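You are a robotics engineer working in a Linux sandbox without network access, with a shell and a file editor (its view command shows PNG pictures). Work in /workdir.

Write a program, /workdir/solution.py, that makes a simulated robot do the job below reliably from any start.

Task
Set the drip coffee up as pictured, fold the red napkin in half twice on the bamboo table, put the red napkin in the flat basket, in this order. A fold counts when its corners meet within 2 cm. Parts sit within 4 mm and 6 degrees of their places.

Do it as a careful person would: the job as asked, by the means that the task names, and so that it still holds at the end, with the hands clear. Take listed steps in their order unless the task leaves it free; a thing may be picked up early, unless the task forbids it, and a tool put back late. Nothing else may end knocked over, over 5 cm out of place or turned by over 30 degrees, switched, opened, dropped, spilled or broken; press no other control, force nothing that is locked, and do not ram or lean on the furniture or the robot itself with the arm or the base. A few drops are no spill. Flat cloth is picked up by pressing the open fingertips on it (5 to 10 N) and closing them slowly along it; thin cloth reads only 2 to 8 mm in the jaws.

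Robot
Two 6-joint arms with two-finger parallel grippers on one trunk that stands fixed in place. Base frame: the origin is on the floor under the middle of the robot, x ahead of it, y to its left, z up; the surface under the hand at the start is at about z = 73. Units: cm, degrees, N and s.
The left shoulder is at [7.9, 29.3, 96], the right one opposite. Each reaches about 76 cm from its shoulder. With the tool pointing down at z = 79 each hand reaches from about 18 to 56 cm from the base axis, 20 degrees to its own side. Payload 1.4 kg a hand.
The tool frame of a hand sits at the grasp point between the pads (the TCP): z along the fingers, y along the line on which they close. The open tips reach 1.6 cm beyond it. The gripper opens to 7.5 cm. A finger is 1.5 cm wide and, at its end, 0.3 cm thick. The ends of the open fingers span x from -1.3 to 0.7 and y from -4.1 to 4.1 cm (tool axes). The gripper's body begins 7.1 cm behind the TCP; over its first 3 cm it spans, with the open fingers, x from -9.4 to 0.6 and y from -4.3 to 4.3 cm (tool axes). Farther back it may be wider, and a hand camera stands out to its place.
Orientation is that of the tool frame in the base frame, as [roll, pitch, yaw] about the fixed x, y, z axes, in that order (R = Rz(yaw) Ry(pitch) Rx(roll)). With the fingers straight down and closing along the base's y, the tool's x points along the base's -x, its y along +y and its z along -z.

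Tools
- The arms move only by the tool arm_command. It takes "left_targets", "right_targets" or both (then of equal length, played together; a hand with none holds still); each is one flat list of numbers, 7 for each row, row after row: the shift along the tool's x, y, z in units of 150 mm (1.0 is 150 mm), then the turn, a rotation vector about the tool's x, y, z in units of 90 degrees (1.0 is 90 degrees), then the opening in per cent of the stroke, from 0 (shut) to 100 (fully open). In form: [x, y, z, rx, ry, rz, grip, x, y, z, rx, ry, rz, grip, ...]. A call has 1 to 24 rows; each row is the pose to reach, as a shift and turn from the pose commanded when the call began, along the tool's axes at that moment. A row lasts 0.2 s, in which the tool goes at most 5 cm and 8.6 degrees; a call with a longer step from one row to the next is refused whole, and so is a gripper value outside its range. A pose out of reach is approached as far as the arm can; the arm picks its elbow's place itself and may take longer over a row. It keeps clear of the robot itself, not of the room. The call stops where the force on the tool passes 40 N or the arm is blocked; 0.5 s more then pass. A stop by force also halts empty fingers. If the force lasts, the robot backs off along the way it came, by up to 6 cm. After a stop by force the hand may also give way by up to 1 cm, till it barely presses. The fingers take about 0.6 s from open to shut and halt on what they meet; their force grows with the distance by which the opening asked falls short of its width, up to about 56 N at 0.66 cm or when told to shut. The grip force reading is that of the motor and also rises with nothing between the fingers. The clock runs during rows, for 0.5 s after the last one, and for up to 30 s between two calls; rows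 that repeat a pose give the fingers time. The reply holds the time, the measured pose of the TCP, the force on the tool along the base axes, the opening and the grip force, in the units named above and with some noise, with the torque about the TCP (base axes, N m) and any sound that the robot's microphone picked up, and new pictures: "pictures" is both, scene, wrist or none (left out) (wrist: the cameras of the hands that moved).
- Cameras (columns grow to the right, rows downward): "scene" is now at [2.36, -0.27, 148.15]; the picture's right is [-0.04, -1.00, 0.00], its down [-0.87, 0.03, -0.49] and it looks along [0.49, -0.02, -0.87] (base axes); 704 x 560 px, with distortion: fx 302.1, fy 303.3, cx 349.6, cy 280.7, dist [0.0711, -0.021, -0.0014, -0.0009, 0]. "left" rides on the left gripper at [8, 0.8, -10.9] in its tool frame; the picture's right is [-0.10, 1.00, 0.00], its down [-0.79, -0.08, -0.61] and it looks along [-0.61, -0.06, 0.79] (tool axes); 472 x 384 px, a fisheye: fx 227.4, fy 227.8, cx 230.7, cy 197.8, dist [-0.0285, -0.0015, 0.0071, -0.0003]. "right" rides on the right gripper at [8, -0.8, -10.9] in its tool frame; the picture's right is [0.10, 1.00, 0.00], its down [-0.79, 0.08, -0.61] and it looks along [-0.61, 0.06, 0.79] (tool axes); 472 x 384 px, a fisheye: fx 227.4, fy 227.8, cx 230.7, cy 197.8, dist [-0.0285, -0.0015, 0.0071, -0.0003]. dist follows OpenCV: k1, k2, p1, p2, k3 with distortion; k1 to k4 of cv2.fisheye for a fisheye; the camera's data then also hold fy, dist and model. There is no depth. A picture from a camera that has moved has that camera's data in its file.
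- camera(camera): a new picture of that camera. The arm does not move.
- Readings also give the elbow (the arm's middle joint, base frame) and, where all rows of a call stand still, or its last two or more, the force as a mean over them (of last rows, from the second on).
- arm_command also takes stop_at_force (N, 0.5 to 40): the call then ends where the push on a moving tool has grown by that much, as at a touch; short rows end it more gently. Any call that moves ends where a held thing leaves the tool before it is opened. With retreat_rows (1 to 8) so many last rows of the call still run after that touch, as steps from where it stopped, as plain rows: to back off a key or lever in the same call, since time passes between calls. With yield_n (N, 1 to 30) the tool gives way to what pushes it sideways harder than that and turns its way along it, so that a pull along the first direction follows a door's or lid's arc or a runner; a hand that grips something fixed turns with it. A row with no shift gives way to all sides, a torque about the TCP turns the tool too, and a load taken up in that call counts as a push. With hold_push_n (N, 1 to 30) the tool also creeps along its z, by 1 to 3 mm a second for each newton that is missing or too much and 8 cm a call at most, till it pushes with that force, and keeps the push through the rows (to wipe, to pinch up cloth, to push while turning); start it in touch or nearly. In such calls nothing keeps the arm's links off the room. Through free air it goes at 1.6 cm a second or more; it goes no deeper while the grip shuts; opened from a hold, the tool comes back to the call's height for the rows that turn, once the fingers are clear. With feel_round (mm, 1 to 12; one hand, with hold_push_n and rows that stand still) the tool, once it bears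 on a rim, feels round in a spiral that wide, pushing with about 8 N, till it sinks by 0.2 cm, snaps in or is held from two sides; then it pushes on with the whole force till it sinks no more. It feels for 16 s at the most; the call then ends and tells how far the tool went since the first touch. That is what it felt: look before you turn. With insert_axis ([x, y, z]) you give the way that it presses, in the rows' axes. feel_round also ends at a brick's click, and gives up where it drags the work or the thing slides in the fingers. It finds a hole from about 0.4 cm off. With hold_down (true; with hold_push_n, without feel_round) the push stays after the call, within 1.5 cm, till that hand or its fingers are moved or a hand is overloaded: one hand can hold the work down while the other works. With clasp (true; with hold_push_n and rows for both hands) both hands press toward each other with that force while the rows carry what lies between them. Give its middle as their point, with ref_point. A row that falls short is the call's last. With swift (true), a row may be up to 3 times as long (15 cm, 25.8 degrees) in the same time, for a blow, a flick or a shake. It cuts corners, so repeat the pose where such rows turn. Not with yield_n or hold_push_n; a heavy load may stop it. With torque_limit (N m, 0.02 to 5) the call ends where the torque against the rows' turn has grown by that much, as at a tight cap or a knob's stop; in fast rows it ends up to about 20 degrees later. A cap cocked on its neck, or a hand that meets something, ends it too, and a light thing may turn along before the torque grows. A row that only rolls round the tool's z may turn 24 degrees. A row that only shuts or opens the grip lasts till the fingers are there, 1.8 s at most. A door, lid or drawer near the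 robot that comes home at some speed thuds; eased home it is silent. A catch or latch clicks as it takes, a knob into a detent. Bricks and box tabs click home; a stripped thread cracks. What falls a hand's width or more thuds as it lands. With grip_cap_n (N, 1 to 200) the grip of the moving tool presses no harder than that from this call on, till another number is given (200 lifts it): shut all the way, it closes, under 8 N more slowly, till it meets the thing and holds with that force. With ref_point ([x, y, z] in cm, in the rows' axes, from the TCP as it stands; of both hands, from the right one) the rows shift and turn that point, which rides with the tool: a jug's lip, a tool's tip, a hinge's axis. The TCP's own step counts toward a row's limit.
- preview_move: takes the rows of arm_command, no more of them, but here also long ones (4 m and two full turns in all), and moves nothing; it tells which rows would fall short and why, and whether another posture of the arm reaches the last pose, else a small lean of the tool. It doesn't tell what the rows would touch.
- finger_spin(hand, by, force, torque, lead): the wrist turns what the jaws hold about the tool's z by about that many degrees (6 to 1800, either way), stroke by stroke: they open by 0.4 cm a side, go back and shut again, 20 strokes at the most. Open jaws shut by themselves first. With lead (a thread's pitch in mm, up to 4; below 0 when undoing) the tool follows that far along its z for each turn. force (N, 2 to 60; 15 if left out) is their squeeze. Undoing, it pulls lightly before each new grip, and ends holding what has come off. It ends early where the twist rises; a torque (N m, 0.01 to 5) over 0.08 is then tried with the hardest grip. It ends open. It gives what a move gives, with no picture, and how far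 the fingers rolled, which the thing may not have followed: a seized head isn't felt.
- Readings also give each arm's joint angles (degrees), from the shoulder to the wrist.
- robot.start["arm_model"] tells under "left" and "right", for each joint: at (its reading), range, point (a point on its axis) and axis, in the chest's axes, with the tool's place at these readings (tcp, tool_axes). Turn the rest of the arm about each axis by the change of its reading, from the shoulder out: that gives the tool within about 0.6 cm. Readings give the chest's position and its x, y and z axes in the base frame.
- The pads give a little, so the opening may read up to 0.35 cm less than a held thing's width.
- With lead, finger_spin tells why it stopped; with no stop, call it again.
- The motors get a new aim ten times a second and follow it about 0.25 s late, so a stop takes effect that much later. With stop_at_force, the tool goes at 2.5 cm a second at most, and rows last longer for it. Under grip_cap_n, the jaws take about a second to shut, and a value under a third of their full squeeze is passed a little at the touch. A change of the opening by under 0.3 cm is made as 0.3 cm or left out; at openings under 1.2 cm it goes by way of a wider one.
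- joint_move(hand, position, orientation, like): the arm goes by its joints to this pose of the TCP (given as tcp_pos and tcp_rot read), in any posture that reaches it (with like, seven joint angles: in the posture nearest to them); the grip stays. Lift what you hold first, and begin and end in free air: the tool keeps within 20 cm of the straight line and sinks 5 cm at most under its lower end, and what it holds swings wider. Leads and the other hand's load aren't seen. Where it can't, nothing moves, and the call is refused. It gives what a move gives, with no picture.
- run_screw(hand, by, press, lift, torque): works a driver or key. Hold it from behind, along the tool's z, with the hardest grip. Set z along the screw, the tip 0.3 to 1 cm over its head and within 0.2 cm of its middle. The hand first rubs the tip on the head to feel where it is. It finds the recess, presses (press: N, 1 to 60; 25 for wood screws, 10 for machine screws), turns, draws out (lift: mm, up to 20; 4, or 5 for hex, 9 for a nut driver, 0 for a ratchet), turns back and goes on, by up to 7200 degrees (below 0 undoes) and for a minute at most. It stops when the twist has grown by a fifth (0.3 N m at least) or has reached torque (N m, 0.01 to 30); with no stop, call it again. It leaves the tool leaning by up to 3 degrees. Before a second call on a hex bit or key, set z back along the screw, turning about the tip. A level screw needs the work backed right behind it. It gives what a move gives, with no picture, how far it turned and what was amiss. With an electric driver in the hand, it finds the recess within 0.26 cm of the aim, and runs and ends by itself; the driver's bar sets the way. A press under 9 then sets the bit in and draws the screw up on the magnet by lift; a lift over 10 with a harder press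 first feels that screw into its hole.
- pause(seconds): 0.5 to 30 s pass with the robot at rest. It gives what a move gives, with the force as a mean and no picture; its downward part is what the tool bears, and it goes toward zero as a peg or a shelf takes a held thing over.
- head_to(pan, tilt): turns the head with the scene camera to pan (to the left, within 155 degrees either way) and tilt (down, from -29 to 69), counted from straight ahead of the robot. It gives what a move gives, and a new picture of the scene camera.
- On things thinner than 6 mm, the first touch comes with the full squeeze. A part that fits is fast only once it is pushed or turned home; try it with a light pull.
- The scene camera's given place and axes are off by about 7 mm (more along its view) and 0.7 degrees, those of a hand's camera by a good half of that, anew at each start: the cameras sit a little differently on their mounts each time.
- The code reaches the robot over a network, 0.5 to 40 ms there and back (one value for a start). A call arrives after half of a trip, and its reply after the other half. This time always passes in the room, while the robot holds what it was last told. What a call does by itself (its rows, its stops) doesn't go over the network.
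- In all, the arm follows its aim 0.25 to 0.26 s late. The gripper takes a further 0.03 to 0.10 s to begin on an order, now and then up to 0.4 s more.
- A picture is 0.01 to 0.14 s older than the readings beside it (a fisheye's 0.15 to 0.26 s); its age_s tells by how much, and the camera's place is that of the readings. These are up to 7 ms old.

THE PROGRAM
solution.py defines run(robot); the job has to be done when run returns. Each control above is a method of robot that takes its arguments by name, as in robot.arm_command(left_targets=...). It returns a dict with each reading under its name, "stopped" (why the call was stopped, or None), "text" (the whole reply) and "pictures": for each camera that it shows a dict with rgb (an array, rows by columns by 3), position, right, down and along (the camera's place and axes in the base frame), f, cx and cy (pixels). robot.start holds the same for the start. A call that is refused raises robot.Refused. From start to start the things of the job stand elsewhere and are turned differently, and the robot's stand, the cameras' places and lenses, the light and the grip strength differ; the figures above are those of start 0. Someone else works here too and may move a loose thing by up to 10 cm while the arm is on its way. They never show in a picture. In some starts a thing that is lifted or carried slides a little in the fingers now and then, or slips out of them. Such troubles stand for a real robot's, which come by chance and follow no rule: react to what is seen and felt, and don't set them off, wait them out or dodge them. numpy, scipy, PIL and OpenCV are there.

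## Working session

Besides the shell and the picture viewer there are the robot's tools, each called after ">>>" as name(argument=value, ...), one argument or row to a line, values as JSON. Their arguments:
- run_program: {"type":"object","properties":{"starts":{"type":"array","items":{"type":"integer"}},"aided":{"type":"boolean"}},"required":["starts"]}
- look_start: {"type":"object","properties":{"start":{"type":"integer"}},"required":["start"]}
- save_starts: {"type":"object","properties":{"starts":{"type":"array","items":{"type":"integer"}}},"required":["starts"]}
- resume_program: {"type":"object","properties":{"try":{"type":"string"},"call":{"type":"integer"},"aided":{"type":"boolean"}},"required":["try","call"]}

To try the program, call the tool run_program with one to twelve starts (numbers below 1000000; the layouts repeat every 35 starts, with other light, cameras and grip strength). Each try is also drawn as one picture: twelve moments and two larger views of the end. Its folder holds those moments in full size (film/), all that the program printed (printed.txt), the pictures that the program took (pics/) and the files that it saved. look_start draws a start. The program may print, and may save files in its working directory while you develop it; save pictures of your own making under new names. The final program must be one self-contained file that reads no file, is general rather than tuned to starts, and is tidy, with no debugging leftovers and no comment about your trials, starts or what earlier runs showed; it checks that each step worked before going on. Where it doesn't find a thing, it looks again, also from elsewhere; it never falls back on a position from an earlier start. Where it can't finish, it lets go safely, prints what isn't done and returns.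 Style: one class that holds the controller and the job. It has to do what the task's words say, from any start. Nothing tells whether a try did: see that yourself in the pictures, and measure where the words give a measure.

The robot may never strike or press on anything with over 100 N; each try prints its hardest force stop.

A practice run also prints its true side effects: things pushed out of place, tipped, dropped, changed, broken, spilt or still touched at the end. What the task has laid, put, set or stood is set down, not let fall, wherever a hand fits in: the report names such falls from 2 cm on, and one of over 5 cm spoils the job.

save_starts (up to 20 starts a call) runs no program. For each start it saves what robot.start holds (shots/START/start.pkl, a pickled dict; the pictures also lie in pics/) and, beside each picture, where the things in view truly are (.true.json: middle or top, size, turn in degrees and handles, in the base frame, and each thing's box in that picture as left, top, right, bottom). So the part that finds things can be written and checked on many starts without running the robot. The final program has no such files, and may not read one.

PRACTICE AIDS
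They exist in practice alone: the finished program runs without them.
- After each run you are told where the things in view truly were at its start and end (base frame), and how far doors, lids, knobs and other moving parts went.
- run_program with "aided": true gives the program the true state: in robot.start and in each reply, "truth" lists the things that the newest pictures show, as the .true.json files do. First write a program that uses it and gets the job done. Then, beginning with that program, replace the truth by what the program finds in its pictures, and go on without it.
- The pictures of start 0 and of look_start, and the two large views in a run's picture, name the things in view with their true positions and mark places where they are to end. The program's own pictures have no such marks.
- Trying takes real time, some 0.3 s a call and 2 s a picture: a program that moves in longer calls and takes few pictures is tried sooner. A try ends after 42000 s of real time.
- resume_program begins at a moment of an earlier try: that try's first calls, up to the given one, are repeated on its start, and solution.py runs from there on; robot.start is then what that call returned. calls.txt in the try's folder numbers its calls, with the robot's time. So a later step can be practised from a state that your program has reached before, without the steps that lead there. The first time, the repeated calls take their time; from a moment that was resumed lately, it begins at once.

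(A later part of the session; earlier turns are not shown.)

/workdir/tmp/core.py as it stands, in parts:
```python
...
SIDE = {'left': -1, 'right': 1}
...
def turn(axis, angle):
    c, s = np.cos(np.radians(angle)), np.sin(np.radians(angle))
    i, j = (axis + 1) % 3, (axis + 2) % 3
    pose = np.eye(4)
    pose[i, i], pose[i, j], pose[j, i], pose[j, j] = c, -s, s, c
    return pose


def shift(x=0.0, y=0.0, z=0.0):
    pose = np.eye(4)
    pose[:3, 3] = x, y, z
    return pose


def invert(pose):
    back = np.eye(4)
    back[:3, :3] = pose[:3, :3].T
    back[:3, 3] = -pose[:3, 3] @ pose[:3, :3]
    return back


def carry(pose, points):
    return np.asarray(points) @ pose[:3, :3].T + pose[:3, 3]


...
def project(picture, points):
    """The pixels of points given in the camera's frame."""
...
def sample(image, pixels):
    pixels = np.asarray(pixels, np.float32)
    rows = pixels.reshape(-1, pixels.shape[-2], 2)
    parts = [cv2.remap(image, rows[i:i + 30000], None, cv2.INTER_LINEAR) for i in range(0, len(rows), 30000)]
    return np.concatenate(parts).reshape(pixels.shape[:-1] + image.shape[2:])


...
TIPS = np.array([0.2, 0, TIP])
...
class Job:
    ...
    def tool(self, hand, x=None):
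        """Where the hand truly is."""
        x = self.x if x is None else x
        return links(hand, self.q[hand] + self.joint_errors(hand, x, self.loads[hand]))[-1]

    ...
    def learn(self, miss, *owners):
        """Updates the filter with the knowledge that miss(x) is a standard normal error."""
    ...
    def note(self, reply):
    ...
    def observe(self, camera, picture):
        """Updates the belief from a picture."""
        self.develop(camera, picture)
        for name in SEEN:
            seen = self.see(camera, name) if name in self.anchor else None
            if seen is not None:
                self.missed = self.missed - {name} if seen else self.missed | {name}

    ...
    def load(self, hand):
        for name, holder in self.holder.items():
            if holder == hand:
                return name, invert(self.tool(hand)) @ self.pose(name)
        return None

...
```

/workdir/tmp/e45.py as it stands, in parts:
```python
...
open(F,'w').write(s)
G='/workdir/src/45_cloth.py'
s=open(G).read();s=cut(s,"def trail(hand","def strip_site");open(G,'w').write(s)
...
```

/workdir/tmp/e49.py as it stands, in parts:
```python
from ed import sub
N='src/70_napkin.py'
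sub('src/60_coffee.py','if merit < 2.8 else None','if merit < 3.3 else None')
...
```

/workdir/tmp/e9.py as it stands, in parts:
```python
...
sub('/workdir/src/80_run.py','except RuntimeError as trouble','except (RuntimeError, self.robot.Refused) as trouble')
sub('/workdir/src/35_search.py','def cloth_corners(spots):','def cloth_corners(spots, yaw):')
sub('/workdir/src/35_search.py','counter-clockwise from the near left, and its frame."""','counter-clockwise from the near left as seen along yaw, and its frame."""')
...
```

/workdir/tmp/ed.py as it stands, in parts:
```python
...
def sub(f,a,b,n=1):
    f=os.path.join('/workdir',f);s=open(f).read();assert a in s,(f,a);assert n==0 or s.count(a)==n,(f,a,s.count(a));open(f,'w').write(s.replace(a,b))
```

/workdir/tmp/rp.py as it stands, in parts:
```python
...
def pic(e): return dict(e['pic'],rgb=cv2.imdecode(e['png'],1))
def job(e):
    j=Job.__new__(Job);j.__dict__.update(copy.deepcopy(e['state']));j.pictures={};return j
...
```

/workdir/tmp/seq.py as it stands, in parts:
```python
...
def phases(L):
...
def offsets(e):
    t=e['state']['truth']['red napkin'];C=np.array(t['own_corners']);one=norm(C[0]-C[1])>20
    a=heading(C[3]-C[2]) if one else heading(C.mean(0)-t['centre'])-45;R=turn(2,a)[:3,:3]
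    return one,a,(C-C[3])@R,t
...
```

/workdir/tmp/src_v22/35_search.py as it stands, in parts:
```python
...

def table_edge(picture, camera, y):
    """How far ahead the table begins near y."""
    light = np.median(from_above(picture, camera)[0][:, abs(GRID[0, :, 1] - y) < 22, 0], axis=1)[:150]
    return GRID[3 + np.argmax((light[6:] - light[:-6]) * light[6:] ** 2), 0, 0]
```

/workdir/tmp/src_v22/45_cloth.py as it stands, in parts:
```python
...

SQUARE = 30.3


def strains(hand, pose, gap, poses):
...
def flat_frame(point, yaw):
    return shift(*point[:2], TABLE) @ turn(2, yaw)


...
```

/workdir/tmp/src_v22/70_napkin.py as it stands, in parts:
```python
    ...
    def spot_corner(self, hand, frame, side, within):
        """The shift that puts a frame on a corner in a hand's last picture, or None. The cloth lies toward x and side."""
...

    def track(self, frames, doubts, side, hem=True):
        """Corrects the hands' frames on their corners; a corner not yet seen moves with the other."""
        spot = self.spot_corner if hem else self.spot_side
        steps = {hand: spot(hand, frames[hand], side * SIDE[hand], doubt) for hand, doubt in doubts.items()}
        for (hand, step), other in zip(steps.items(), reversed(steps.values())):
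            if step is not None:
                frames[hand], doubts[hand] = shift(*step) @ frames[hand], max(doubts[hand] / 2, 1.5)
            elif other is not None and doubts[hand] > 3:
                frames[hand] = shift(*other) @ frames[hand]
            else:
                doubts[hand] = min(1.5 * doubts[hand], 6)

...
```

```bash
cd /workdir/tmp && cat > e50.py <<'EOF'
from ed import sub
sub('src/35_search.py','''def table_edge(picture, camera, y):''','''def check_steps(picture, camera, frame):
    """The two steps by which the check repeats round a frame, in its axes; None where the pattern isn't clear."""
    xs, ys = np.arange(-2.5, 2.51, 0.15), np.arange(-3.5, 3.51, 0.15)
    pixels = project(picture, carry(invert(camera) @ frame, np.dstack(np.meshgrid(xs, ys, 0, indexing='ij'))))
    window = np.outer(np.hanning(len(xs)), np.hanning(len(ys))) ** 0.7
    weights = window * (sample(picture['clear'], pixels) > 0.9)
    if weights.sum() < 0.9 * window.sum():
        return None
    red = sample(picture['planes'], pixels)[..., 2]
    red -= np.average(red, weights=weights)
    along, across, waves = np.arange(0.38, 0.66, 0.002), np.arange(-0.2, 0.2, 0.004), []
    for in_x, in_y in ((along, across), (across, along)):
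        power = abs(np.exp(2j * np.pi * np.outer(in_x, xs)) @ (red * weights) @ np.exp(2j * np.pi * np.outer(ys, in_y))) ** 2
        if 2 * power.max() < 0.33 * weights.sum() * (weights * red ** 2).sum():
            return None
        i, j = np.unravel_index(power.argmax(), power.shape)
        waves.append([in_x[i], in_y[j]])
    return np.linalg.inv(waves).T


def table_edge(picture, camera, y):''')
sub('src/45_cloth.py','SQUARE = 30.3\n','SQUARE = 30.3\nCHECK = 1.94  # the period of the napkin\'s pattern\n')
sub('src/70_napkin.py','''    def track(self, frames, doubts, side, hem=True):''','''    def gauge(self, hand, frame, within):
        """Learns a hand's height from how large the check looks beside a corner that lies flat."""
        def miss(x):
            eye = self.eye(hand, x)
            ways = rays @ eye[:3, :3].T
            spots = eye[:3, 3] + ways * (patch[2, 3] - eye[2, 3]) / ways[:, 2:]
            return (norm(spots[:2] - spots[2:], axis=1) / 2 - CHECK) / 0.04

        step = self.spot_corner(hand, frame, SIDE[hand], within)
        if step is not None:
            patch = shift(*step) @ frame @ shift(2.7, 3.7 * SIDE[hand], 0.15)
            steps = check_steps(self.pictures[hand], self.eye(hand), patch)
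            if steps is not None:
                rays = carry(invert(self.eye(hand)) @ patch, np.column_stack([[*steps, *-steps], np.zeros(4)]))
                self.learn(miss, hand)

    def track(self, frames, doubts, side, hem=True):''')
EOF
python3 e50.py && cd .. && ./build.sh && cd tmp && cat > f56.py <<'EOF'
# f56.py hand RUN..: replays the fold-1 looks with the gauge; change of the believed tip vs the true held corner
from seq import *
hand=sys.argv[1];c=3 if hand=='left' else 2;D=[]
for run in sys.argv[2:]:
  for d in sorted(glob.glob('/workdir/runs/'+run+'_*')):
    L=load(d.split('/')[-1]);P=phases(L);F1=[e for t,e in P if t=='F1'];F=[e for t,e in P if t in('F2','pre') and not offsets(e)[0]]
    if not F1: continue
    E=[e for e in L if 'first_fold' in e['where'] and e['cam']==hand];i=max(n for n,e in enumerate(E) if e['where'].endswith('open_toward'))
    i=max(n for n,e in enumerate(E[:i]) if e['where'].endswith('lead'))+1
    _,a,C1,_=offsets(F1[0]);R=turn(2,a)[:3,:3];s='';j=None
    for n,e in enumerate(E[i-4:i]):
        j0=job(e);j0.observe(hand,pic(e))
        if j is None: j=job(e)
        else: j.note(e['state']['reading'])
        j.observe(hand,pic(e));C=np.array(e['state']['truth']['red napkin']['own_corners']);fr=flat_frame(C[c],a-90)
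        x=j.x.copy()
        if n<3: j.gauge(hand,fr,6)
        k,k0=(q.spot_corner(hand,fr,SIDE[hand],6) for q in (j,j0))
        t=carry(j.tool(hand),TIPS)-carry(j0.tool(hand),TIPS)
        if k is not None and k0 is not None: t=t-k+k0
        s+=' %s%4.1f,%4.1f,%4.1f |'%('*' if (x!=j.x).any() else ' ',*(t@R))
    rel=(carry(j.tool(hand),TIPS)-fr[:3,3]-(k if k is not None else np.nan))@R
    held=(C[3-c]-C[c])@R;res=C1[0] if hand=='left' else C1[1]-C1[2]
    print(run,d[-4:],s,'tip %4.1f,%4.1f,%3.1f'%tuple(rel),'held %4.1f,%4.1f,%3.1f'%tuple(held),'res %4.1f,%4.1f'%tuple(res[:2]),'fin %4.1f,%4.1f'%tuple((offsets(F[-1])[2][0])[:2]) if F and c==3 else '','lean %.0f'%j.tilts[hand][1])
EOF
python3 f56.py left 047 048 049
```

```text
047 1016    0.0, 0.0, 0.0 | *-0.1,-0.2,-0.1 | *-0.2,-0.0, 0.1 |  -0.2,-0.1, 0.1 | tip -2.0,-2.9,2.0 held -0.1,-3.3,2.3 res -0.6, 0.2 fin -0.3, 1.4 lean 45
047 1020    0.0, 0.0, 0.0 | *-0.4,-0.1, 0.2 | *-0.1, 0.1, 0.1 |  -0.1, 0.0, 0.1 | tip -1.8,-4.3,2.3 held -0.1,-5.2,2.9 res  0.6,-1.5 fin  0.4,-0.2 lean 61
047 1021    0.0, 0.0, 0.0 | * 0.7, 0.3,-0.7 | * 0.8, 0.2,-0.6 |   0.8,-0.0,-0.6 | tip -1.4,-2.6,0.9 held  0.4,-2.8,1.1 res -0.0,-0.2 fin -0.0, 1.1 lean 37
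047 1022  * 0.0, 0.1,-0.0 | * 0.1, 0.0, 0.0 | * 0.0,-0.0,-0.0 |  -0.1,-0.0,-0.0 | tip -2.3,-2.7,1.7 held -0.3,-3.1,1.8 res -0.2, 0.1  lean 35
047 1024    0.0, 0.0, 0.0 | *-0.3,-0.1, 0.1 | *-0.3, 0.0, 0.1 |  -0.1, 0.0,-0.0 | tip -2.8,-2.7,1.6 held -1.0,-3.5,2.0 res -0.6,-0.6 fin -0.5, 1.5 lean 61
047 1031    0.0, 0.0, 0.0 | * 0.4, 0.2,-0.2 | * 0.3, 0.0,-0.1 |   1.0,-0.1,-0.4 | tip -2.2,-2.8,2.2 held  0.2,-3.8,2.6 res -0.3,-0.8 fin -0.2, 1.2 lean 62
047 1032    0.0, 0.0, 0.0 | * 0.1, 0.0,-0.0 | * 0.1,-0.1,-0.0 |   0.1,-0.1,-0.0 | tip -2.1,-2.9,2.0 held -0.4,-3.5,2.4 res -0.3, 0.1 fin -0.5, 1.2 lean 52
047 1038    0.0, 0.0, 0.0 | * 0.2, 0.1,-0.1 | *-0.1,-0.0, 0.1 |  -0.1, 0.0, 0.1 | tip -2.3,-2.9,1.8 held -0.2,-3.2,1.9 res -0.7, 0.5 fin -1.1, 3.1 lean 43
047 1039    0.0, 0.0, 0.0 | * 0.7, 0.4,-0.3 | *-0.0, 0.0,-0.1 |   0.1,-0.0,-0.1 | tip -1.9,-4.0,1.6 held -0.5,-5.0,2.2 res  0.4,-1.0 fin -0.1, 0.4 lean 60
047 1040    0.0, 0.0, 0.0 | *-0.5,-0.0, 0.6 | *-0.4, 0.0, 0.4 |  -0.6, 0.0, 0.3 | tip -2.7,-3.8,2.2 held -0.4,-4.2,2.1 res  0.5,-1.4 fin  0.4,-0.3 lean 45
047 1042    0.0, 0.0, 0.0 | * 0.7, 0.2,-0.3 | * 0.4,-0.2,-0.4 |   0.9,-0.1,-0.4 | tip -1.3,-2.9,1.8 held -0.2,-3.4,2.6 res -0.1, 0.0  lean 58
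048 1051    0.0, 0.0, 0.0 | *-0.2,-0.1, 0.1 | *-0.2,-0.0, 0.1 |  -0.2,-0.0, 0.1 | tip -1.8,-3.7,2.0 held -0.4,-4.2,2.4 res  0.4,-1.7 fin  0.7,-1.3 lean 45
048 1053    0.0, 0.0, 0.0 | *-0.2,-0.2, 0.1 | *-0.4,-0.1, 0.2 |  -0.4,-0.1, 0.2 | tip -2.3,-3.8,2.3 held -0.4,-4.1,2.3 res  0.3,-1.2 fin  0.3,-0.1 lean 43
048 1058  * 0.0,-0.0,-0.0 | *-0.1,-0.0, 0.0 | *-0.0,-0.0, 0.0 |  -0.0,-0.0, 0.0 | tip -1.7,-3.7,1.7 held -0.1,-3.8,1.8 res  0.4,-1.4  lean 25
048 1060    0.0, 0.0, 0.0 | *-0.0,-0.1, 0.0 | *-0.2,-0.0, 0.1 |  -0.1, 0.0, 0.1 | tip -1.7,-3.9,1.6 held  0.2,-4.5,2.0 res  0.3,-0.6 fin  0.1, 0.3 lean 36
048 1061    0.0, 0.0, 0.0 |   0.0,-0.0, 0.0 |  -0.1, 0.0, 0.0 |  -0.1,-0.1, 0.0 | tip -1.3,-3.8,1.7 held  4.3,-3.0,1.4 res  3.4,-0.7 fin  2.1,-3.3 lean 32
048 1063    0.0, 0.0, 0.0 | * 0.1, 0.1,-0.2 | * 0.3, 0.0,-0.2 |   0.3, 0.0,-0.2 | tip -1.3,-3.6,2.0 held  0.2,-4.0,2.1 res  0.6,-1.2 fin  0.6,-0.1 lean 34
048 1070  *-0.8,-0.5, 0.5 | *-0.7,-0.4, 0.5 | * 0.8, 0.3,-0.7 |   1.0, 0.2,-0.6 | tip -3.0,-4.3,1.2 held -1.3,-4.4,1.1 res -0.7,-1.3 fin -0.6,-0.7 lean 30
048 1076  * 0.0,-0.0, 0.0 | * 0.2, 0.1,-0.1 | * 0.0, 0.0,-0.0 |   0.1, 0.0,-0.0 | tip -1.5,-3.9,1.9 held  0.2,-4.0,2.0 res  0.8,-2.2 fin  0.8,-0.5 lean 37
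048 1078  *-0.0,-0.0, 0.0 | *-0.0,-0.1, 0.0 | *-0.0, 0.0, 0.0 |  -0.0, 0.0, 0.0 | tip -1.5,-3.8,2.3 held  0.1,-4.1,2.7 res  0.4,-0.8 fin  0.2, 0.1 lean 35
048 1083  * 0.0,-0.0,-0.0 | *-0.0, 0.0, 0.0 | * 0.0,-0.0, 0.1 |   0.0, 0.0, 0.1 | tip -1.5,-3.9,2.3 held  0.1,-4.3,2.6 res  0.5,-1.8 fin  0.3,-0.3 lean 37
048 t846    0.0, 0.0, 0.0 | * 1.3, 0.8,-1.2 | * 1.4, 0.3,-1.1 |   1.5, 0.0,-1.0 | tip -0.1,-3.6,0.7 held  0.9,-4.0,1.1 res  0.9,-1.5 fin  1.0,-0.4 lean 37
048 t864    0.0, 0.0, 0.0 | *-0.4, 0.0, 0.4 | * 0.1, 0.0,-0.0 |   0.2,-0.0,-0.1 | tip -2.1,-3.8,2.0 held -0.3,-4.5,2.6 res -0.7, 0.3 fin -0.4, 1.4 lean 56
049 1085  * 0.3, 0.2,-0.2 | * 0.2, 0.1,-0.1 | * 0.2, 0.1,-0.1 |   0.2, 0.0,-0.1 | tip -1.7,-3.5,1.7 held  0.2,-3.9,1.9 res  0.6,-1.5 fin  0.3, 0.4 lean 27
049 1087    0.0, 0.0, 0.0 | * 0.0, 0.0,-0.0 | * 0.1, 0.0,-0.0 |   0.0,-0.0,-0.0 | tip -2.0,-3.5,1.7 held  0.2,-4.1,1.8 res  0.4,-0.9 fin  0.2, 1.1 lean 35
049 1090    0.0, 0.0, 0.0 | *-1.5,-0.4, 0.7 | *-0.8,-0.0, 0.3 |  -0.7, 0.1, 0.2 | tip -2.4,-3.9,2.5 held -1.1,-4.7,3.2 res -0.1,-0.8 fin -0.0, 0.2 lean 59
049 1092  * 0.0,-0.1, 0.1 | *-0.1,-0.1, 0.1 | *-0.1,-0.1, 0.0 |  -0.0,-0.0, 0.0 | tip -1.8,-3.8,1.7 held  0.1,-4.1,1.9 res  0.7,-1.3 fin  0.8,-0.2 lean 35
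049 1094    0.0, 0.0, 0.0 |   0.0, 0.0, 0.0 | *-2.5,-0.1, 0.8 |  -2.0, 0.2, 0.8 | tip -4.1,-3.8,2.5 held -2.1,-4.8,3.0 res -0.7,-0.4 fin -0.9, 1.4 lean 59
049 1097    0.0, 0.0, 0.0 | *-0.2,-0.1, 0.1 | *-0.2, 0.0, 0.1 |  -0.2,-0.1, 0.1 | tip -2.0,-4.0,2.3 held -0.1,-4.5,2.3 res  0.6,-1.8 fin  1.0,-0.3 lean 43
049 1101    0.0, 0.0, 0.0 | *-0.1,-0.0, 0.1 | *-0.1, 0.0, 0.0 |  -0.1, 0.0, 0.1 | tip -1.8,-3.8,2.2 held  0.0,-4.7,2.8 res  0.4,-0.7 fin  0.5, 0.6 lean 58
049 1105    0.0, 0.0, 0.0 | *-0.1,-0.0, 0.0 | *-0.1,-0.1, 0.1 |  -0.2,-0.1, 0.1 | tip -1.7,-4.0,1.7 held -0.1,-4.4,1.8 res  0.2,-1.3 fin  0.7,-0.6 lean 30
049 1108    0.0, 0.0, 0.0 | * 0.0,-0.2,-0.1 | *-0.1,-0.1, 0.1 |  -0.1,-0.1, 0.1 | tip -1.9,-4.0,2.3 held  0.2,-4.5,2.1 res  0.7,-1.3 fin  1.0,-0.3 lean 46
049 1113  *-0.2,-0.1, 0.1 | *-0.0,-0.0,-0.0 | * 0.1, 0.0,-0.0 |  -0.0,-0.0, 0.0 | tip -1.4,-3.8,1.6 held  0.1,-4.2,2.0 res  0.8,-2.0 fin  1.0,-1.1 lean 36
049 1116    0.0, 0.0, 0.0 | * 0.1, 0.0,-0.0 | * 0.1, 0.0,-0.1 |   0.2,-0.0,-0.1 | tip -1.6,-3.9,1.6 held  0.2,-4.7,2.2 res  0.4,-0.4 fin -0.2, 2.2 lean 61
049 1118    0.0, 0.0, 0.0 | * 0.0, 0.0,-0.0 | * 0.0,-0.0, 0.0 |   0.0,-0.0, 0.0 | tip -1.4,-3.8,2.3 held  0.4,-4.0,2.7 res  0.5,-0.9 fin  0.5, 0.1 lean 38
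```

```bash
cd /workdir/tmp && grep -n "first_fold\|hem\|@ \|>>" ../runs/048_start1061/out.txt | cut -c1-190 | sed -n 1,75p; cat f26.py f48.py
```

```text
155:>> the tea has been moved
187:#110 t243 w847 first_fold>draw_back>travel l 1 [22.02 40.91 99.98] lag [ 0.  0. -0.] F [0.1, 0.2, -1.1] gap 7.51 0.1 
188:#111 t247 w858 first_fold>draw_back>travel l 18 [40.05 36.87 86.87] lag [ 0.06 -0.01  0.26] F [-0.7, -0.3, 0.7] gap 0.0 39.1 
189:#112 t248 w861 first_fold>draw_back>travel r 1 [ 22.24 -41.07  99.92] lag [ 0.07 -0.04 -0.04] F [-0.4, 0.2, 0.2] gap 5.87 0.1 
190:#114 t254 w877 first_fold>draw_back>travel r 25 [38.36 10.   86.62] lag [-0.28 -0.34  0.03] F [0.1, 0.2, 0.8] gap 0.0 0.5 
191:#115 t256 w883 first_fold>draw_back>slide>touch l 6 [41.74 34.64 80.72] lag [-0.03 -0.12  0.12] F [0.7, 0.0, 0.0] gap 0.0 39.4 
192:#115 t256 w883 first_fold>draw_back>slide>touch r 6 [38.74 10.75 80.8 ] lag [0.04 0.04 0.25] F [1.1, 1.4, 0.1] gap 0.0 0.8 
197:#116 t258 w893 first_fold>draw_back>slide>touch l 7 [42.14 34.66 77.15] lag [0.16 0.09 0.32] F [0.8, -0.2, 0.2] gap 0.0 39.3 
198:#116 t258 w893 first_fold>draw_back>slide>touch r 7 [39.59 11.73 77.03] lag [-0.16 -0.04  0.25] F [-0.2, -0.7, 0.2] gap 0.0 0.6 
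199:#117 t259 w896 first_fold>draw_back>slide>touch>align>nudge l 1 [41.86 34.52 76.73] lag [0.07 0.   0.24] F [-1.2, 0.3, 0.7] gap 0.0 39.8 
200:#118 t260 w898 first_fold>draw_back>slide>touch>align>nudge r 1 [39.74 11.69 76.72] lag [-0.13 -0.12  0.22] F [-1.2, -2.0, 0.8] gap 0.0 0.9 
205:#119 t262 w915 first_fold>draw_back>slide>touch l 10 [41.94 34.46 74.42] lag [0. 0. 0.] F [-0.7, -0.1, 5.4] gap 0.0 39.6 
206:#119 t262 w915 first_fold>draw_back>slide>touch r 10 [40.62 12.62 74.76] lag [0. 0. 0.] F [-1.6, -1.9, 3.2] gap 0.0 1.1 
207:#120 t264 w933 first_fold>draw_back>slide l 5 [43.56 34.49 74.35] lag [0. 0. 0.] F [-2.3, 0.9, 5.0] gap 0.0 39.5 
208:#120 t264 w933 first_fold>draw_back>slide r 5 [43.3  13.3  74.74] lag [0. 0. 0.] F [0.0, 0.2, 3.8] gap 0.0 0.9 
213:#121 t267 w954 first_fold>draw_back>slide>rise l 10 [43.93 34.53 80.87] lag [ 0.36  0.08 -1.41] F [0.3, -0.7, -0.3] gap 0.0 39.5 
214:#121 t267 w954 first_fold>draw_back>slide>rise r 10 [42.95 12.6  80.33] lag [-0.35 -0.7  -2.32] F [-0.3, 0.5, 0.2] gap 0.0 0.7 
217:#124 t274 w978 first_fold>pinch>travel l 22 [31.96 33.1  83.39] lag [-0.02  0.01 -0.17] F [-0.3, 0.3, 0.0] gap 4.97 0.1 
220:#125 t277 w991 first_fold>pinch>travel r 14 [31.19  5.27 83.24] lag [ 0.09 -0.08 -0.3 ] F [0.5, 0.1, 0.0] gap 5.0 0.1 
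221:    hem l 4 from [31.35 39.26] by [-2.13 -1.    0.  ]
222:    hem r 4 from [30.2   9.04] by [0.16 0.46 0.  ]
227:#126 t280 w1000 first_fold>pinch l 7 [29.97 34.04 78.85] lag [-0.01 -0.05  0.09] F [0.9, -0.4, -0.6] gap 4.97 0.0 
228:#126 t280 w1000 first_fold>pinch r 7 [31.15  7.84 78.87] lag [-0.07 -0.19  0.11] F [-0.8, 0.0, 0.5] gap 5.0 0.1 
229:    hem l 2.0 from [29.22 38.26] by [-0.13  0.04  0.  ]
230:    hem r 2.0 from [30.35  9.49] by [-0.02 -0.01  0.  ]
235:#127 t282 w1009 first_fold>pinch l 6 [30.03 35.72 75.76] lag [0.17 0.14 0.02] F [-0.2, 1.2, 0.4] gap 4.97 0.0 
236:#127 t282 w1009 first_fold>pinch r 6 [31.39  9.21 75.84] lag [ 0.1  -0.15  0.09] F [-0.4, -0.4, -0.4] gap 5.0 0.0 
237:    hem l 1.5 from [29.08 38.3 ] by [-0.05  0.17  0.  ]
238:    hem r 1.5 from [30.34  9.48] by [-0.01 -0.2   0.  ]
239:#128 t283 w1012 first_fold>pinch>nudge l 1 [29.78 35.83 75.35] lag [ 0.09  0.11 -0.08] F [0.5, -0.8, 0.8] gap 4.97 0.0 
240:#129 t285 w1035 first_fold>pinch>press l 10 [29.88 36.13 74.73] lag [0. 0. 0.] F [-0.6, -2.7, 9.4] gap 4.97 0.3 
241:#129 t285 w1035 first_fold>pinch>press r 10 [31.38  9.63 74.72] lag [0. 0. 0.] F [-1.7, -5.0, 6.5] gap 5.0 0.5 
242:@ level l -1.18 F9>1.2 r -0.92 F6>1.2
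243:#130 t287 w1060 first_fold>pinch>press l 5 [29.91 36.14 74.65] lag [0. 0. 0.] F [-2.0, -2.9, 9.1] gap 4.97 0.1 
244:#130 t287 w1060 first_fold>pinch>press r 5 [31.58 10.   74.7 ] lag [0. 0. 0.] F [-2.0, -4.5, 7.7] gap 5.0 0.0 
245:@ level l 0.43 F9>-0.0 r 0.02 F8>0.0
250:#131 t288 w1074 first_fold>pinch>pressed>pressed l 1 [30.19 36.11 74.61] lag [0. 0. 0.] F [-2.6, -1.6, 9.4] gap 4.97 0.1 
251:#131 t288 w1074 first_fold>pinch>pressed>pressed r 1 [31.57  9.97 74.66] lag [0. 0. 0.] F [-2.6, -4.6, 8.0] gap 5.0 0.0 
252:@ pressed l obs 94 miss [-0.06 -0.03] z 0.07 roll 1.2 [ 0. 24.  0.]
253:@ pressed r obs 94 miss [ 0.11 -0.04] z 0.12 roll 1.1 [ 0. 24.  0.]
258:#132 t292 w1150 first_fold>pinch l 17 [32.59 36.54 74.61] lag [0. 0. 0.] F [-2.1, -1.7, 9.5] gap 0.2 21.3 
259:#132 t292 w1150 first_fold>pinch r 17 [34.23 12.42 74.64] lag [0. 0. 0.] F [-1.4, -1.7, 8.4] gap 0.16 33.4 
264:#133 t294 w1184 first_fold>pinch>rise l 6 [32.1  36.41 76.62] lag [-0.46 -0.12 -0.96] F [0.4, 0.2, -0.7] gap 0.2 21.5 
265:#133 t294 w1184 first_fold>pinch>rise r 6 [33.7  11.19 74.79] lag [-0.55 -1.26 -2.75] F [0.1, 0.7, -0.2] gap 0.16 33.8 
270:#137 t303 w1306 first_fold>lead l 25 [ 40.21  36.88 104.14] lag [-0.15 -0.32 -0.16] F [-0.3, -1.5, -0.1] gap 0.2 21.6 
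271:#137 t303 w1306 first_fold>lead r 25 [ 38.66   9.93 104.09] lag [-0.02  0.76 -0.06] F [0.8, 0.0, 0.4] gap 0.16 34.4 
276:#139 t311 w1413 first_fold>lead l 28 [ 57.82  26.57 103.91] lag [-0.84 -0.32 -0.18] F [-2.8, -0.2, 0.4] gap 0.2 21.2 
277:#139 t311 w1413 first_fold>lead r 28 [ 32.57  20.52 104.45] lag [ 0.66 -0.04  0.15] F [0.1, -0.2, -0.1] gap 0.16 34.1 
282:#141 t319 w1507 first_fold>lead l 28 [61.12  8.04 84.66] lag [-1.   -0.02 -0.52] F [-1.9, 0.3, -0.6] gap 0.2 21.2 
283:#141 t319 w1507 first_fold>lead r 28 [36.36  3.01 85.46] lag [1.09 0.48 0.18] F [1.7, 0.7, -0.3] gap 0.16 33.2 
284:    hem l 6 from [61.09 24.63] by [-1.06 -1.81  0.  ]
285:    hem r 6 from [31.25 19.37] by [2.25 0.54 0.  ]
290:#142 t322 w1546 first_fold>lead l 10 [60.57 12.24 81.65] lag [-0.01 -0.08  0.08] F [-1.5, -0.2, -0.7] gap 0.2 21.4 
291:#142 t322 w1546 first_fold>lead r 10 [36.8   9.12 81.01] lag [-0.02 -0.05  0.25] F [0.1, -1.3, 0.1] gap 0.16 33.2 
292:    hem l 3.0 from [60.03 22.82] by [0.99 1.12 0.  ]
293:    hem r 3.0 from [33.5 19.9] by [-0.14 -0.21  0.  ]
298:#143 t325 w1590 first_fold>lead l 9 [60.11 16.71 78.04] lag [ 0.07 -0.28  0.31] F [0.6, -0.1, 0.2] gap 0.2 21.0 
299:#143 t325 w1590 first_fold>lead r 9 [35.87 14.1  78.08] lag [0.1  0.05 0.27] F [0.2, -0.1, 0.3] gap 0.16 33.8 
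300:    hem l 1.5 from [61.02 23.94] by [ 1.23 -0.12  0.  ]
301:    hem r 1.5 from [33.36 19.7 ] by [-0.14  0.23  0.  ]
306:#144 t328 w1628 first_fold>lead l 7 [60.53 19.8  76.17] lag [-0.06 -0.1  -0.26] F [1.0, 0.2, 0.3] gap 0.2 21.1 
307:#144 t328 w1628 first_fold>lead r 7 [35.5  17.16 76.89] lag [ 0.14 -0.05  0.32] F [-1.7, 0.0, 1.3] gap 0.16 33.5 
308:#145 t329 w1641 first_fold>lead l 1 [60.42 19.78 76.18] lag [-0.19 -0.09 -0.31] F [1.2, -0.1, -0.5] gap 0.2 21.6 
309:#145 t329 w1641 first_fold>lead r 1 [35.5  17.23 76.87] lag [0.21 0.02 0.31] F [0.7, 0.9, 0.8] gap 0.16 33.8 
310:#146 t330 w1651 first_fold>align>nudge l 1 [60.6  19.91 76.42] lag [-0.18 -0.04 -0.38] F [1.0, -0.6, -0.7] gap 0.2 21.4 
311:#147 t330 w1661 first_fold>align>nudge r 1 [35.4  17.24 76.72] lag [0.3  0.09 0.44] F [-0.4, -0.4, 0.2] gap 0.16 33.6 
316:#148 t332 w1678 first_fold>open_toward l 5 [60.48 20.91 76.39] lag [-0.11  0.07 -0.4 ] F [1.2, -0.3, -0.8] gap 3.01 0.1 
317:#148 t332 w1678 first_fold>open_toward r 5 [35.14 18.   76.41] lag [ 0.2  -0.03  0.16] F [-0.1, -1.2, -0.7] gap 3.02 0.1 
322:#149 t334 w1688 first_fold>retire>rise l 9 [59.02 21.06 82.23] lag [-0.06  0.07 -0.56] F [1.3, 0.1, -0.7] gap 3.01 0.0 
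323:#149 t334 w1688 first_fold>retire>rise r 9 [34.09 17.55 81.47] lag [ 0.09 -0.07 -0.6 ] F [-0.2, 0.8, 0.3] gap 3.02 0.1 
324:#150 t337 w1695 first_fold>retire>lead r 9 [34.84  0.84 91.38] lag [ 0.07 -0.01 -0.29] F [1.1, 1.3, -0.2] gap 3.02 0.0 
325:#151 t342 w1710 first_fold>park>travel r 22 [ 22.11 -40.77 100.09] lag [0.09 0.23 0.09] F [0.4, 0.4, 0.2] gap 3.02 0.1 
328:#152 t346 w1722 first_fold>flatten>travel l 16 [36.38 19.15 83.56] lag [-0.05  0.06 -0.05] F [0.6, -0.2, -0.6] gap 5.0 0.2 
329:    hem l 4 from [33.22 19.93] by [-0.61 -0.08  0.  ]
332:#153 t348 w1730 first_fold>flatten>travel l 8 [35.97 18.9  79.75] lag [ 0.15 -0.07  0.11] F [0.6, 0.1, -0.3] gap 5.0 0.1 
# f26.py run_start idx...: pictures
from seq import *
ims=[]
for k in sys.argv[1:]:
    r,ii=k.split(':');L=load(r.replace('_','_start'))
    for i in ii.split(','):
        e=[e for e in L if e['i']==int(i)][0];im=pic(e)['rgb'][...,::-1].copy();im=cv2.resize(im,(472,384));cv2.putText(im,'%s:%d %s'%(r[4:],e['i'],e['where'][-14:]),(3,14),0,.5,(0,255,255),2);ims.append(im)
cv2.imwrite('a.png',mont(ims,3))
# f48.py hand run_start...: fold-1 corner tracking, seen from above (mask), found corner (red), true corners (cyan), tips (yellow)
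from seq import *
ims=[];hand=sys.argv[1]
for k in sys.argv[2:]:
    L=load(k.replace('_','_start'));E=[e for e in L if 'first_fold' in e['where'] and e['cam']==hand];i=max(n for n,e in enumerate(E) if e['where'].endswith('open_toward'))
    P=phases(L);a=offsets([e for t,e in P if t=='F1'][0])[1];c=3 if hand=='left' else 2
    for e in E[i-4:i]:
        j=job(e);p=j.develop(hand,pic(e));eye=j.eye(hand);C=np.array(e['state']['truth']['red napkin']['own_corners'])
        fr=flat_frame(C[c],a-90);s=j.spot_corner(hand,fr,SIDE[hand],5)
        g=np.dstack(np.meshgrid(np.arange(12,-6,-.05),np.arange(9,-9,-.05),.2,indexing='ij'));W=carry(fr,g);px=project(p,carry(invert(eye),W)).astype('f4')
        im=cv2.remap(p['rgb'][...,::-1].copy(),px[...,0],px[...,1],1);im[sample(p['clear'],px)<.9]//=3
        uv=lambda q:tuple(int(v) for v in ((9-carry(invert(fr),q)[1])*20,(12-carry(invert(fr),q)[0])*20))
        for q in cloth_spots(p,eye)[::3]: cv2.circle(im,uv(q),0,(0,255,0),-1)
        cv2.circle(im,uv(C[c]),4,(255,255,0),1);cv2.circle(im,uv(carry(j.tool(hand),TIPS)),4,(0,255,255),-1)
        if s is not None: cv2.circle(im,uv(fr[:3,3]+s),5,(0,0,255),2)
        cv2.putText(im,'%s:%d %s'%(k[4:],e['i'],'' if s is None else s[:2]),(3,14),0,.5,(255,0,0),2);ims.append(im)
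cv2.imwrite('a.png',mont(ims,4))
```

```bash
cd /workdir/tmp && grep -n "NAP" ../runs/048_start1061/out.txt | cut -c1-190 | sed -n 1,32p; python3 f26.py 048_1061:88,90,92,94,96,98,100,104,106,108,110,112
```

```text
186:    NAP 80 s [27.7 39.   0.1] [26.5  8.8  0.1] [56.8  7.1  0.1] [58.  37.3  0.1] 1.0
194:    NAP 81 l [27.7 39.   0.1] [26.5  8.8  0.1] [56.8  7.1  0.1] [58.  37.3  0.1] 1.0
196:    NAP 82 r [27.7 39.   0.1] [26.5  8.8  0.1] [56.8  7.1  0.1] [58.  37.3  0.1] 1.0
202:    NAP 83 l [27.6 39.   0.1] [26.7  8.7  0.1] [56.8  7.1  0.1] [58.  37.3  0.1] 1.0
204:    NAP 84 r [27.6 39.   0.1] [26.7  8.7  0.1] [56.8  7.1  0.1] [58.  37.3  0.1] 1.0
210:    NAP 85 l [29.2 39.   0.1] [29.1  8.7  0.1] [57.5  6.9  0.1] [59.3 37.1  0.1] 1.0
212:    NAP 86 r [29.2 39.   0.1] [29.1  8.7  0.1] [57.5  6.9  0.1] [59.3 37.1  0.1] 1.0
216:    NAP 87 l [29.2 39.   0.1] [29.1  8.7  0.1] [57.5  6.9  0.1] [59.3 37.1  0.1] 1.0
219:    NAP 88 r [29.2 39.   0.1] [29.1  8.7  0.1] [57.5  6.9  0.1] [59.3 37.1  0.1] 1.0
224:    NAP 89 l [29.2 39.   0.1] [29.1  8.7  0.1] [57.5  6.9  0.1] [59.3 37.1  0.1] 1.0
226:    NAP 90 r [29.2 39.   0.1] [29.1  8.7  0.1] [57.5  6.9  0.1] [59.3 37.1  0.1] 1.0
232:    NAP 91 l [29.2 39.   0.1] [29.1  8.7  0.1] [57.5  6.9  0.1] [59.3 37.1  0.1] 1.0
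234:    NAP 92 r [29.2 39.   0.1] [29.1  8.7  0.1] [57.5  6.9  0.1] [59.3 37.1  0.1] 1.0
247:    NAP 93 l [29.2 39.   0.1] [29.3  8.7  0.1] [57.5  6.9  0.1] [59.3 37.1  0.1] 1.0
249:    NAP 94 r [29.2 39.   0.1] [29.3  8.7  0.1] [57.5  6.9  0.1] [59.3 37.1  0.1] 1.0
255:    NAP 95 l [32.9 39.5  0. ] [33.1 11.7  0.3] [57.4  7.   0.1] [59.4 37.2  0.1] 0.95
257:    NAP 96 r [32.9 39.5  0. ] [33.1 11.7  0.3] [57.4  7.   0.1] [59.4 37.2  0.1] 0.95
261:    NAP 97 l [32.4 39.4  2. ] [32.6 10.3  0.4] [57.5  7.1  0.1] [59.2 37.3  0.1] 0.94
263:    NAP 98 r [32.4 39.4  2. ] [32.6 10.3  0.4] [57.5  7.1  0.1] [59.2 37.3  0.1] 0.94
267:    NAP 99 l [40.4 39.3 29. ] [37.5  9.6 29.6] [37.1 10.5  2.2] [37.4 37.4  3.2] 0.1
269:    NAP 100 r [40.4 39.3 29. ] [37.5  9.6 29.6] [37.1 10.5  2.2] [37.4 37.4  3.2] 0.1
273:    NAP 101 l [61.  26.4 29.9] [31.3 20.9 29.8] [31.  20.8  2.3] [59.6 27.3  2.8] 0.08
275:    NAP 102 r [61.  26.4 29.9] [31.3 20.9 29.8] [31.  20.8  2.3] [59.6 27.3  2.8] 0.08
279:    NAP 103 l [64.3  8.2 10.5] [34.6  2.8 11. ] [32.1 19.8  0.1] [58.7 21.4  0.1] 0.56
281:    NAP 104 r [64.3  8.2 10.5] [34.6  2.8 11. ] [32.1 19.8  0.1] [58.7 21.4  0.1] 0.56
287:    NAP 105 l [63.  11.2  6.6] [35.3  8.9  6.6] [32.1 19.7  0.1] [58.8 21.4  0.1] 0.58
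289:    NAP 106 r [63.  11.2  6.6] [35.3  8.9  6.6] [32.1 19.7  0.1] [58.8 21.4  0.1] 0.58
295:    NAP 107 l [62.7 15.7  3.1] [34.5 13.7  3.5] [32.1 19.8  0.1] [58.8 21.4  0.2] 0.52
297:    NAP 108 r [62.7 15.7  3.1] [34.5 13.7  3.5] [32.1 19.8  0.1] [58.8 21.4  0.2] 0.52
303:    NAP 109 l [63.4 18.6  1.5] [34.1 16.7  2.3] [32.  19.8  0.1] [59.  21.4  0.1] 0.5
305:    NAP 110 r [63.4 18.6  1.5] [34.1 16.7  2.3] [32.  19.8  0.1] [59.  21.4  0.1] 0.5
313:    NAP 111 l [63.  20.5  0.1] [34.  18.5  0.3] [32.  19.8  0.1] [59.2 21.2  0.1] 0.5
```

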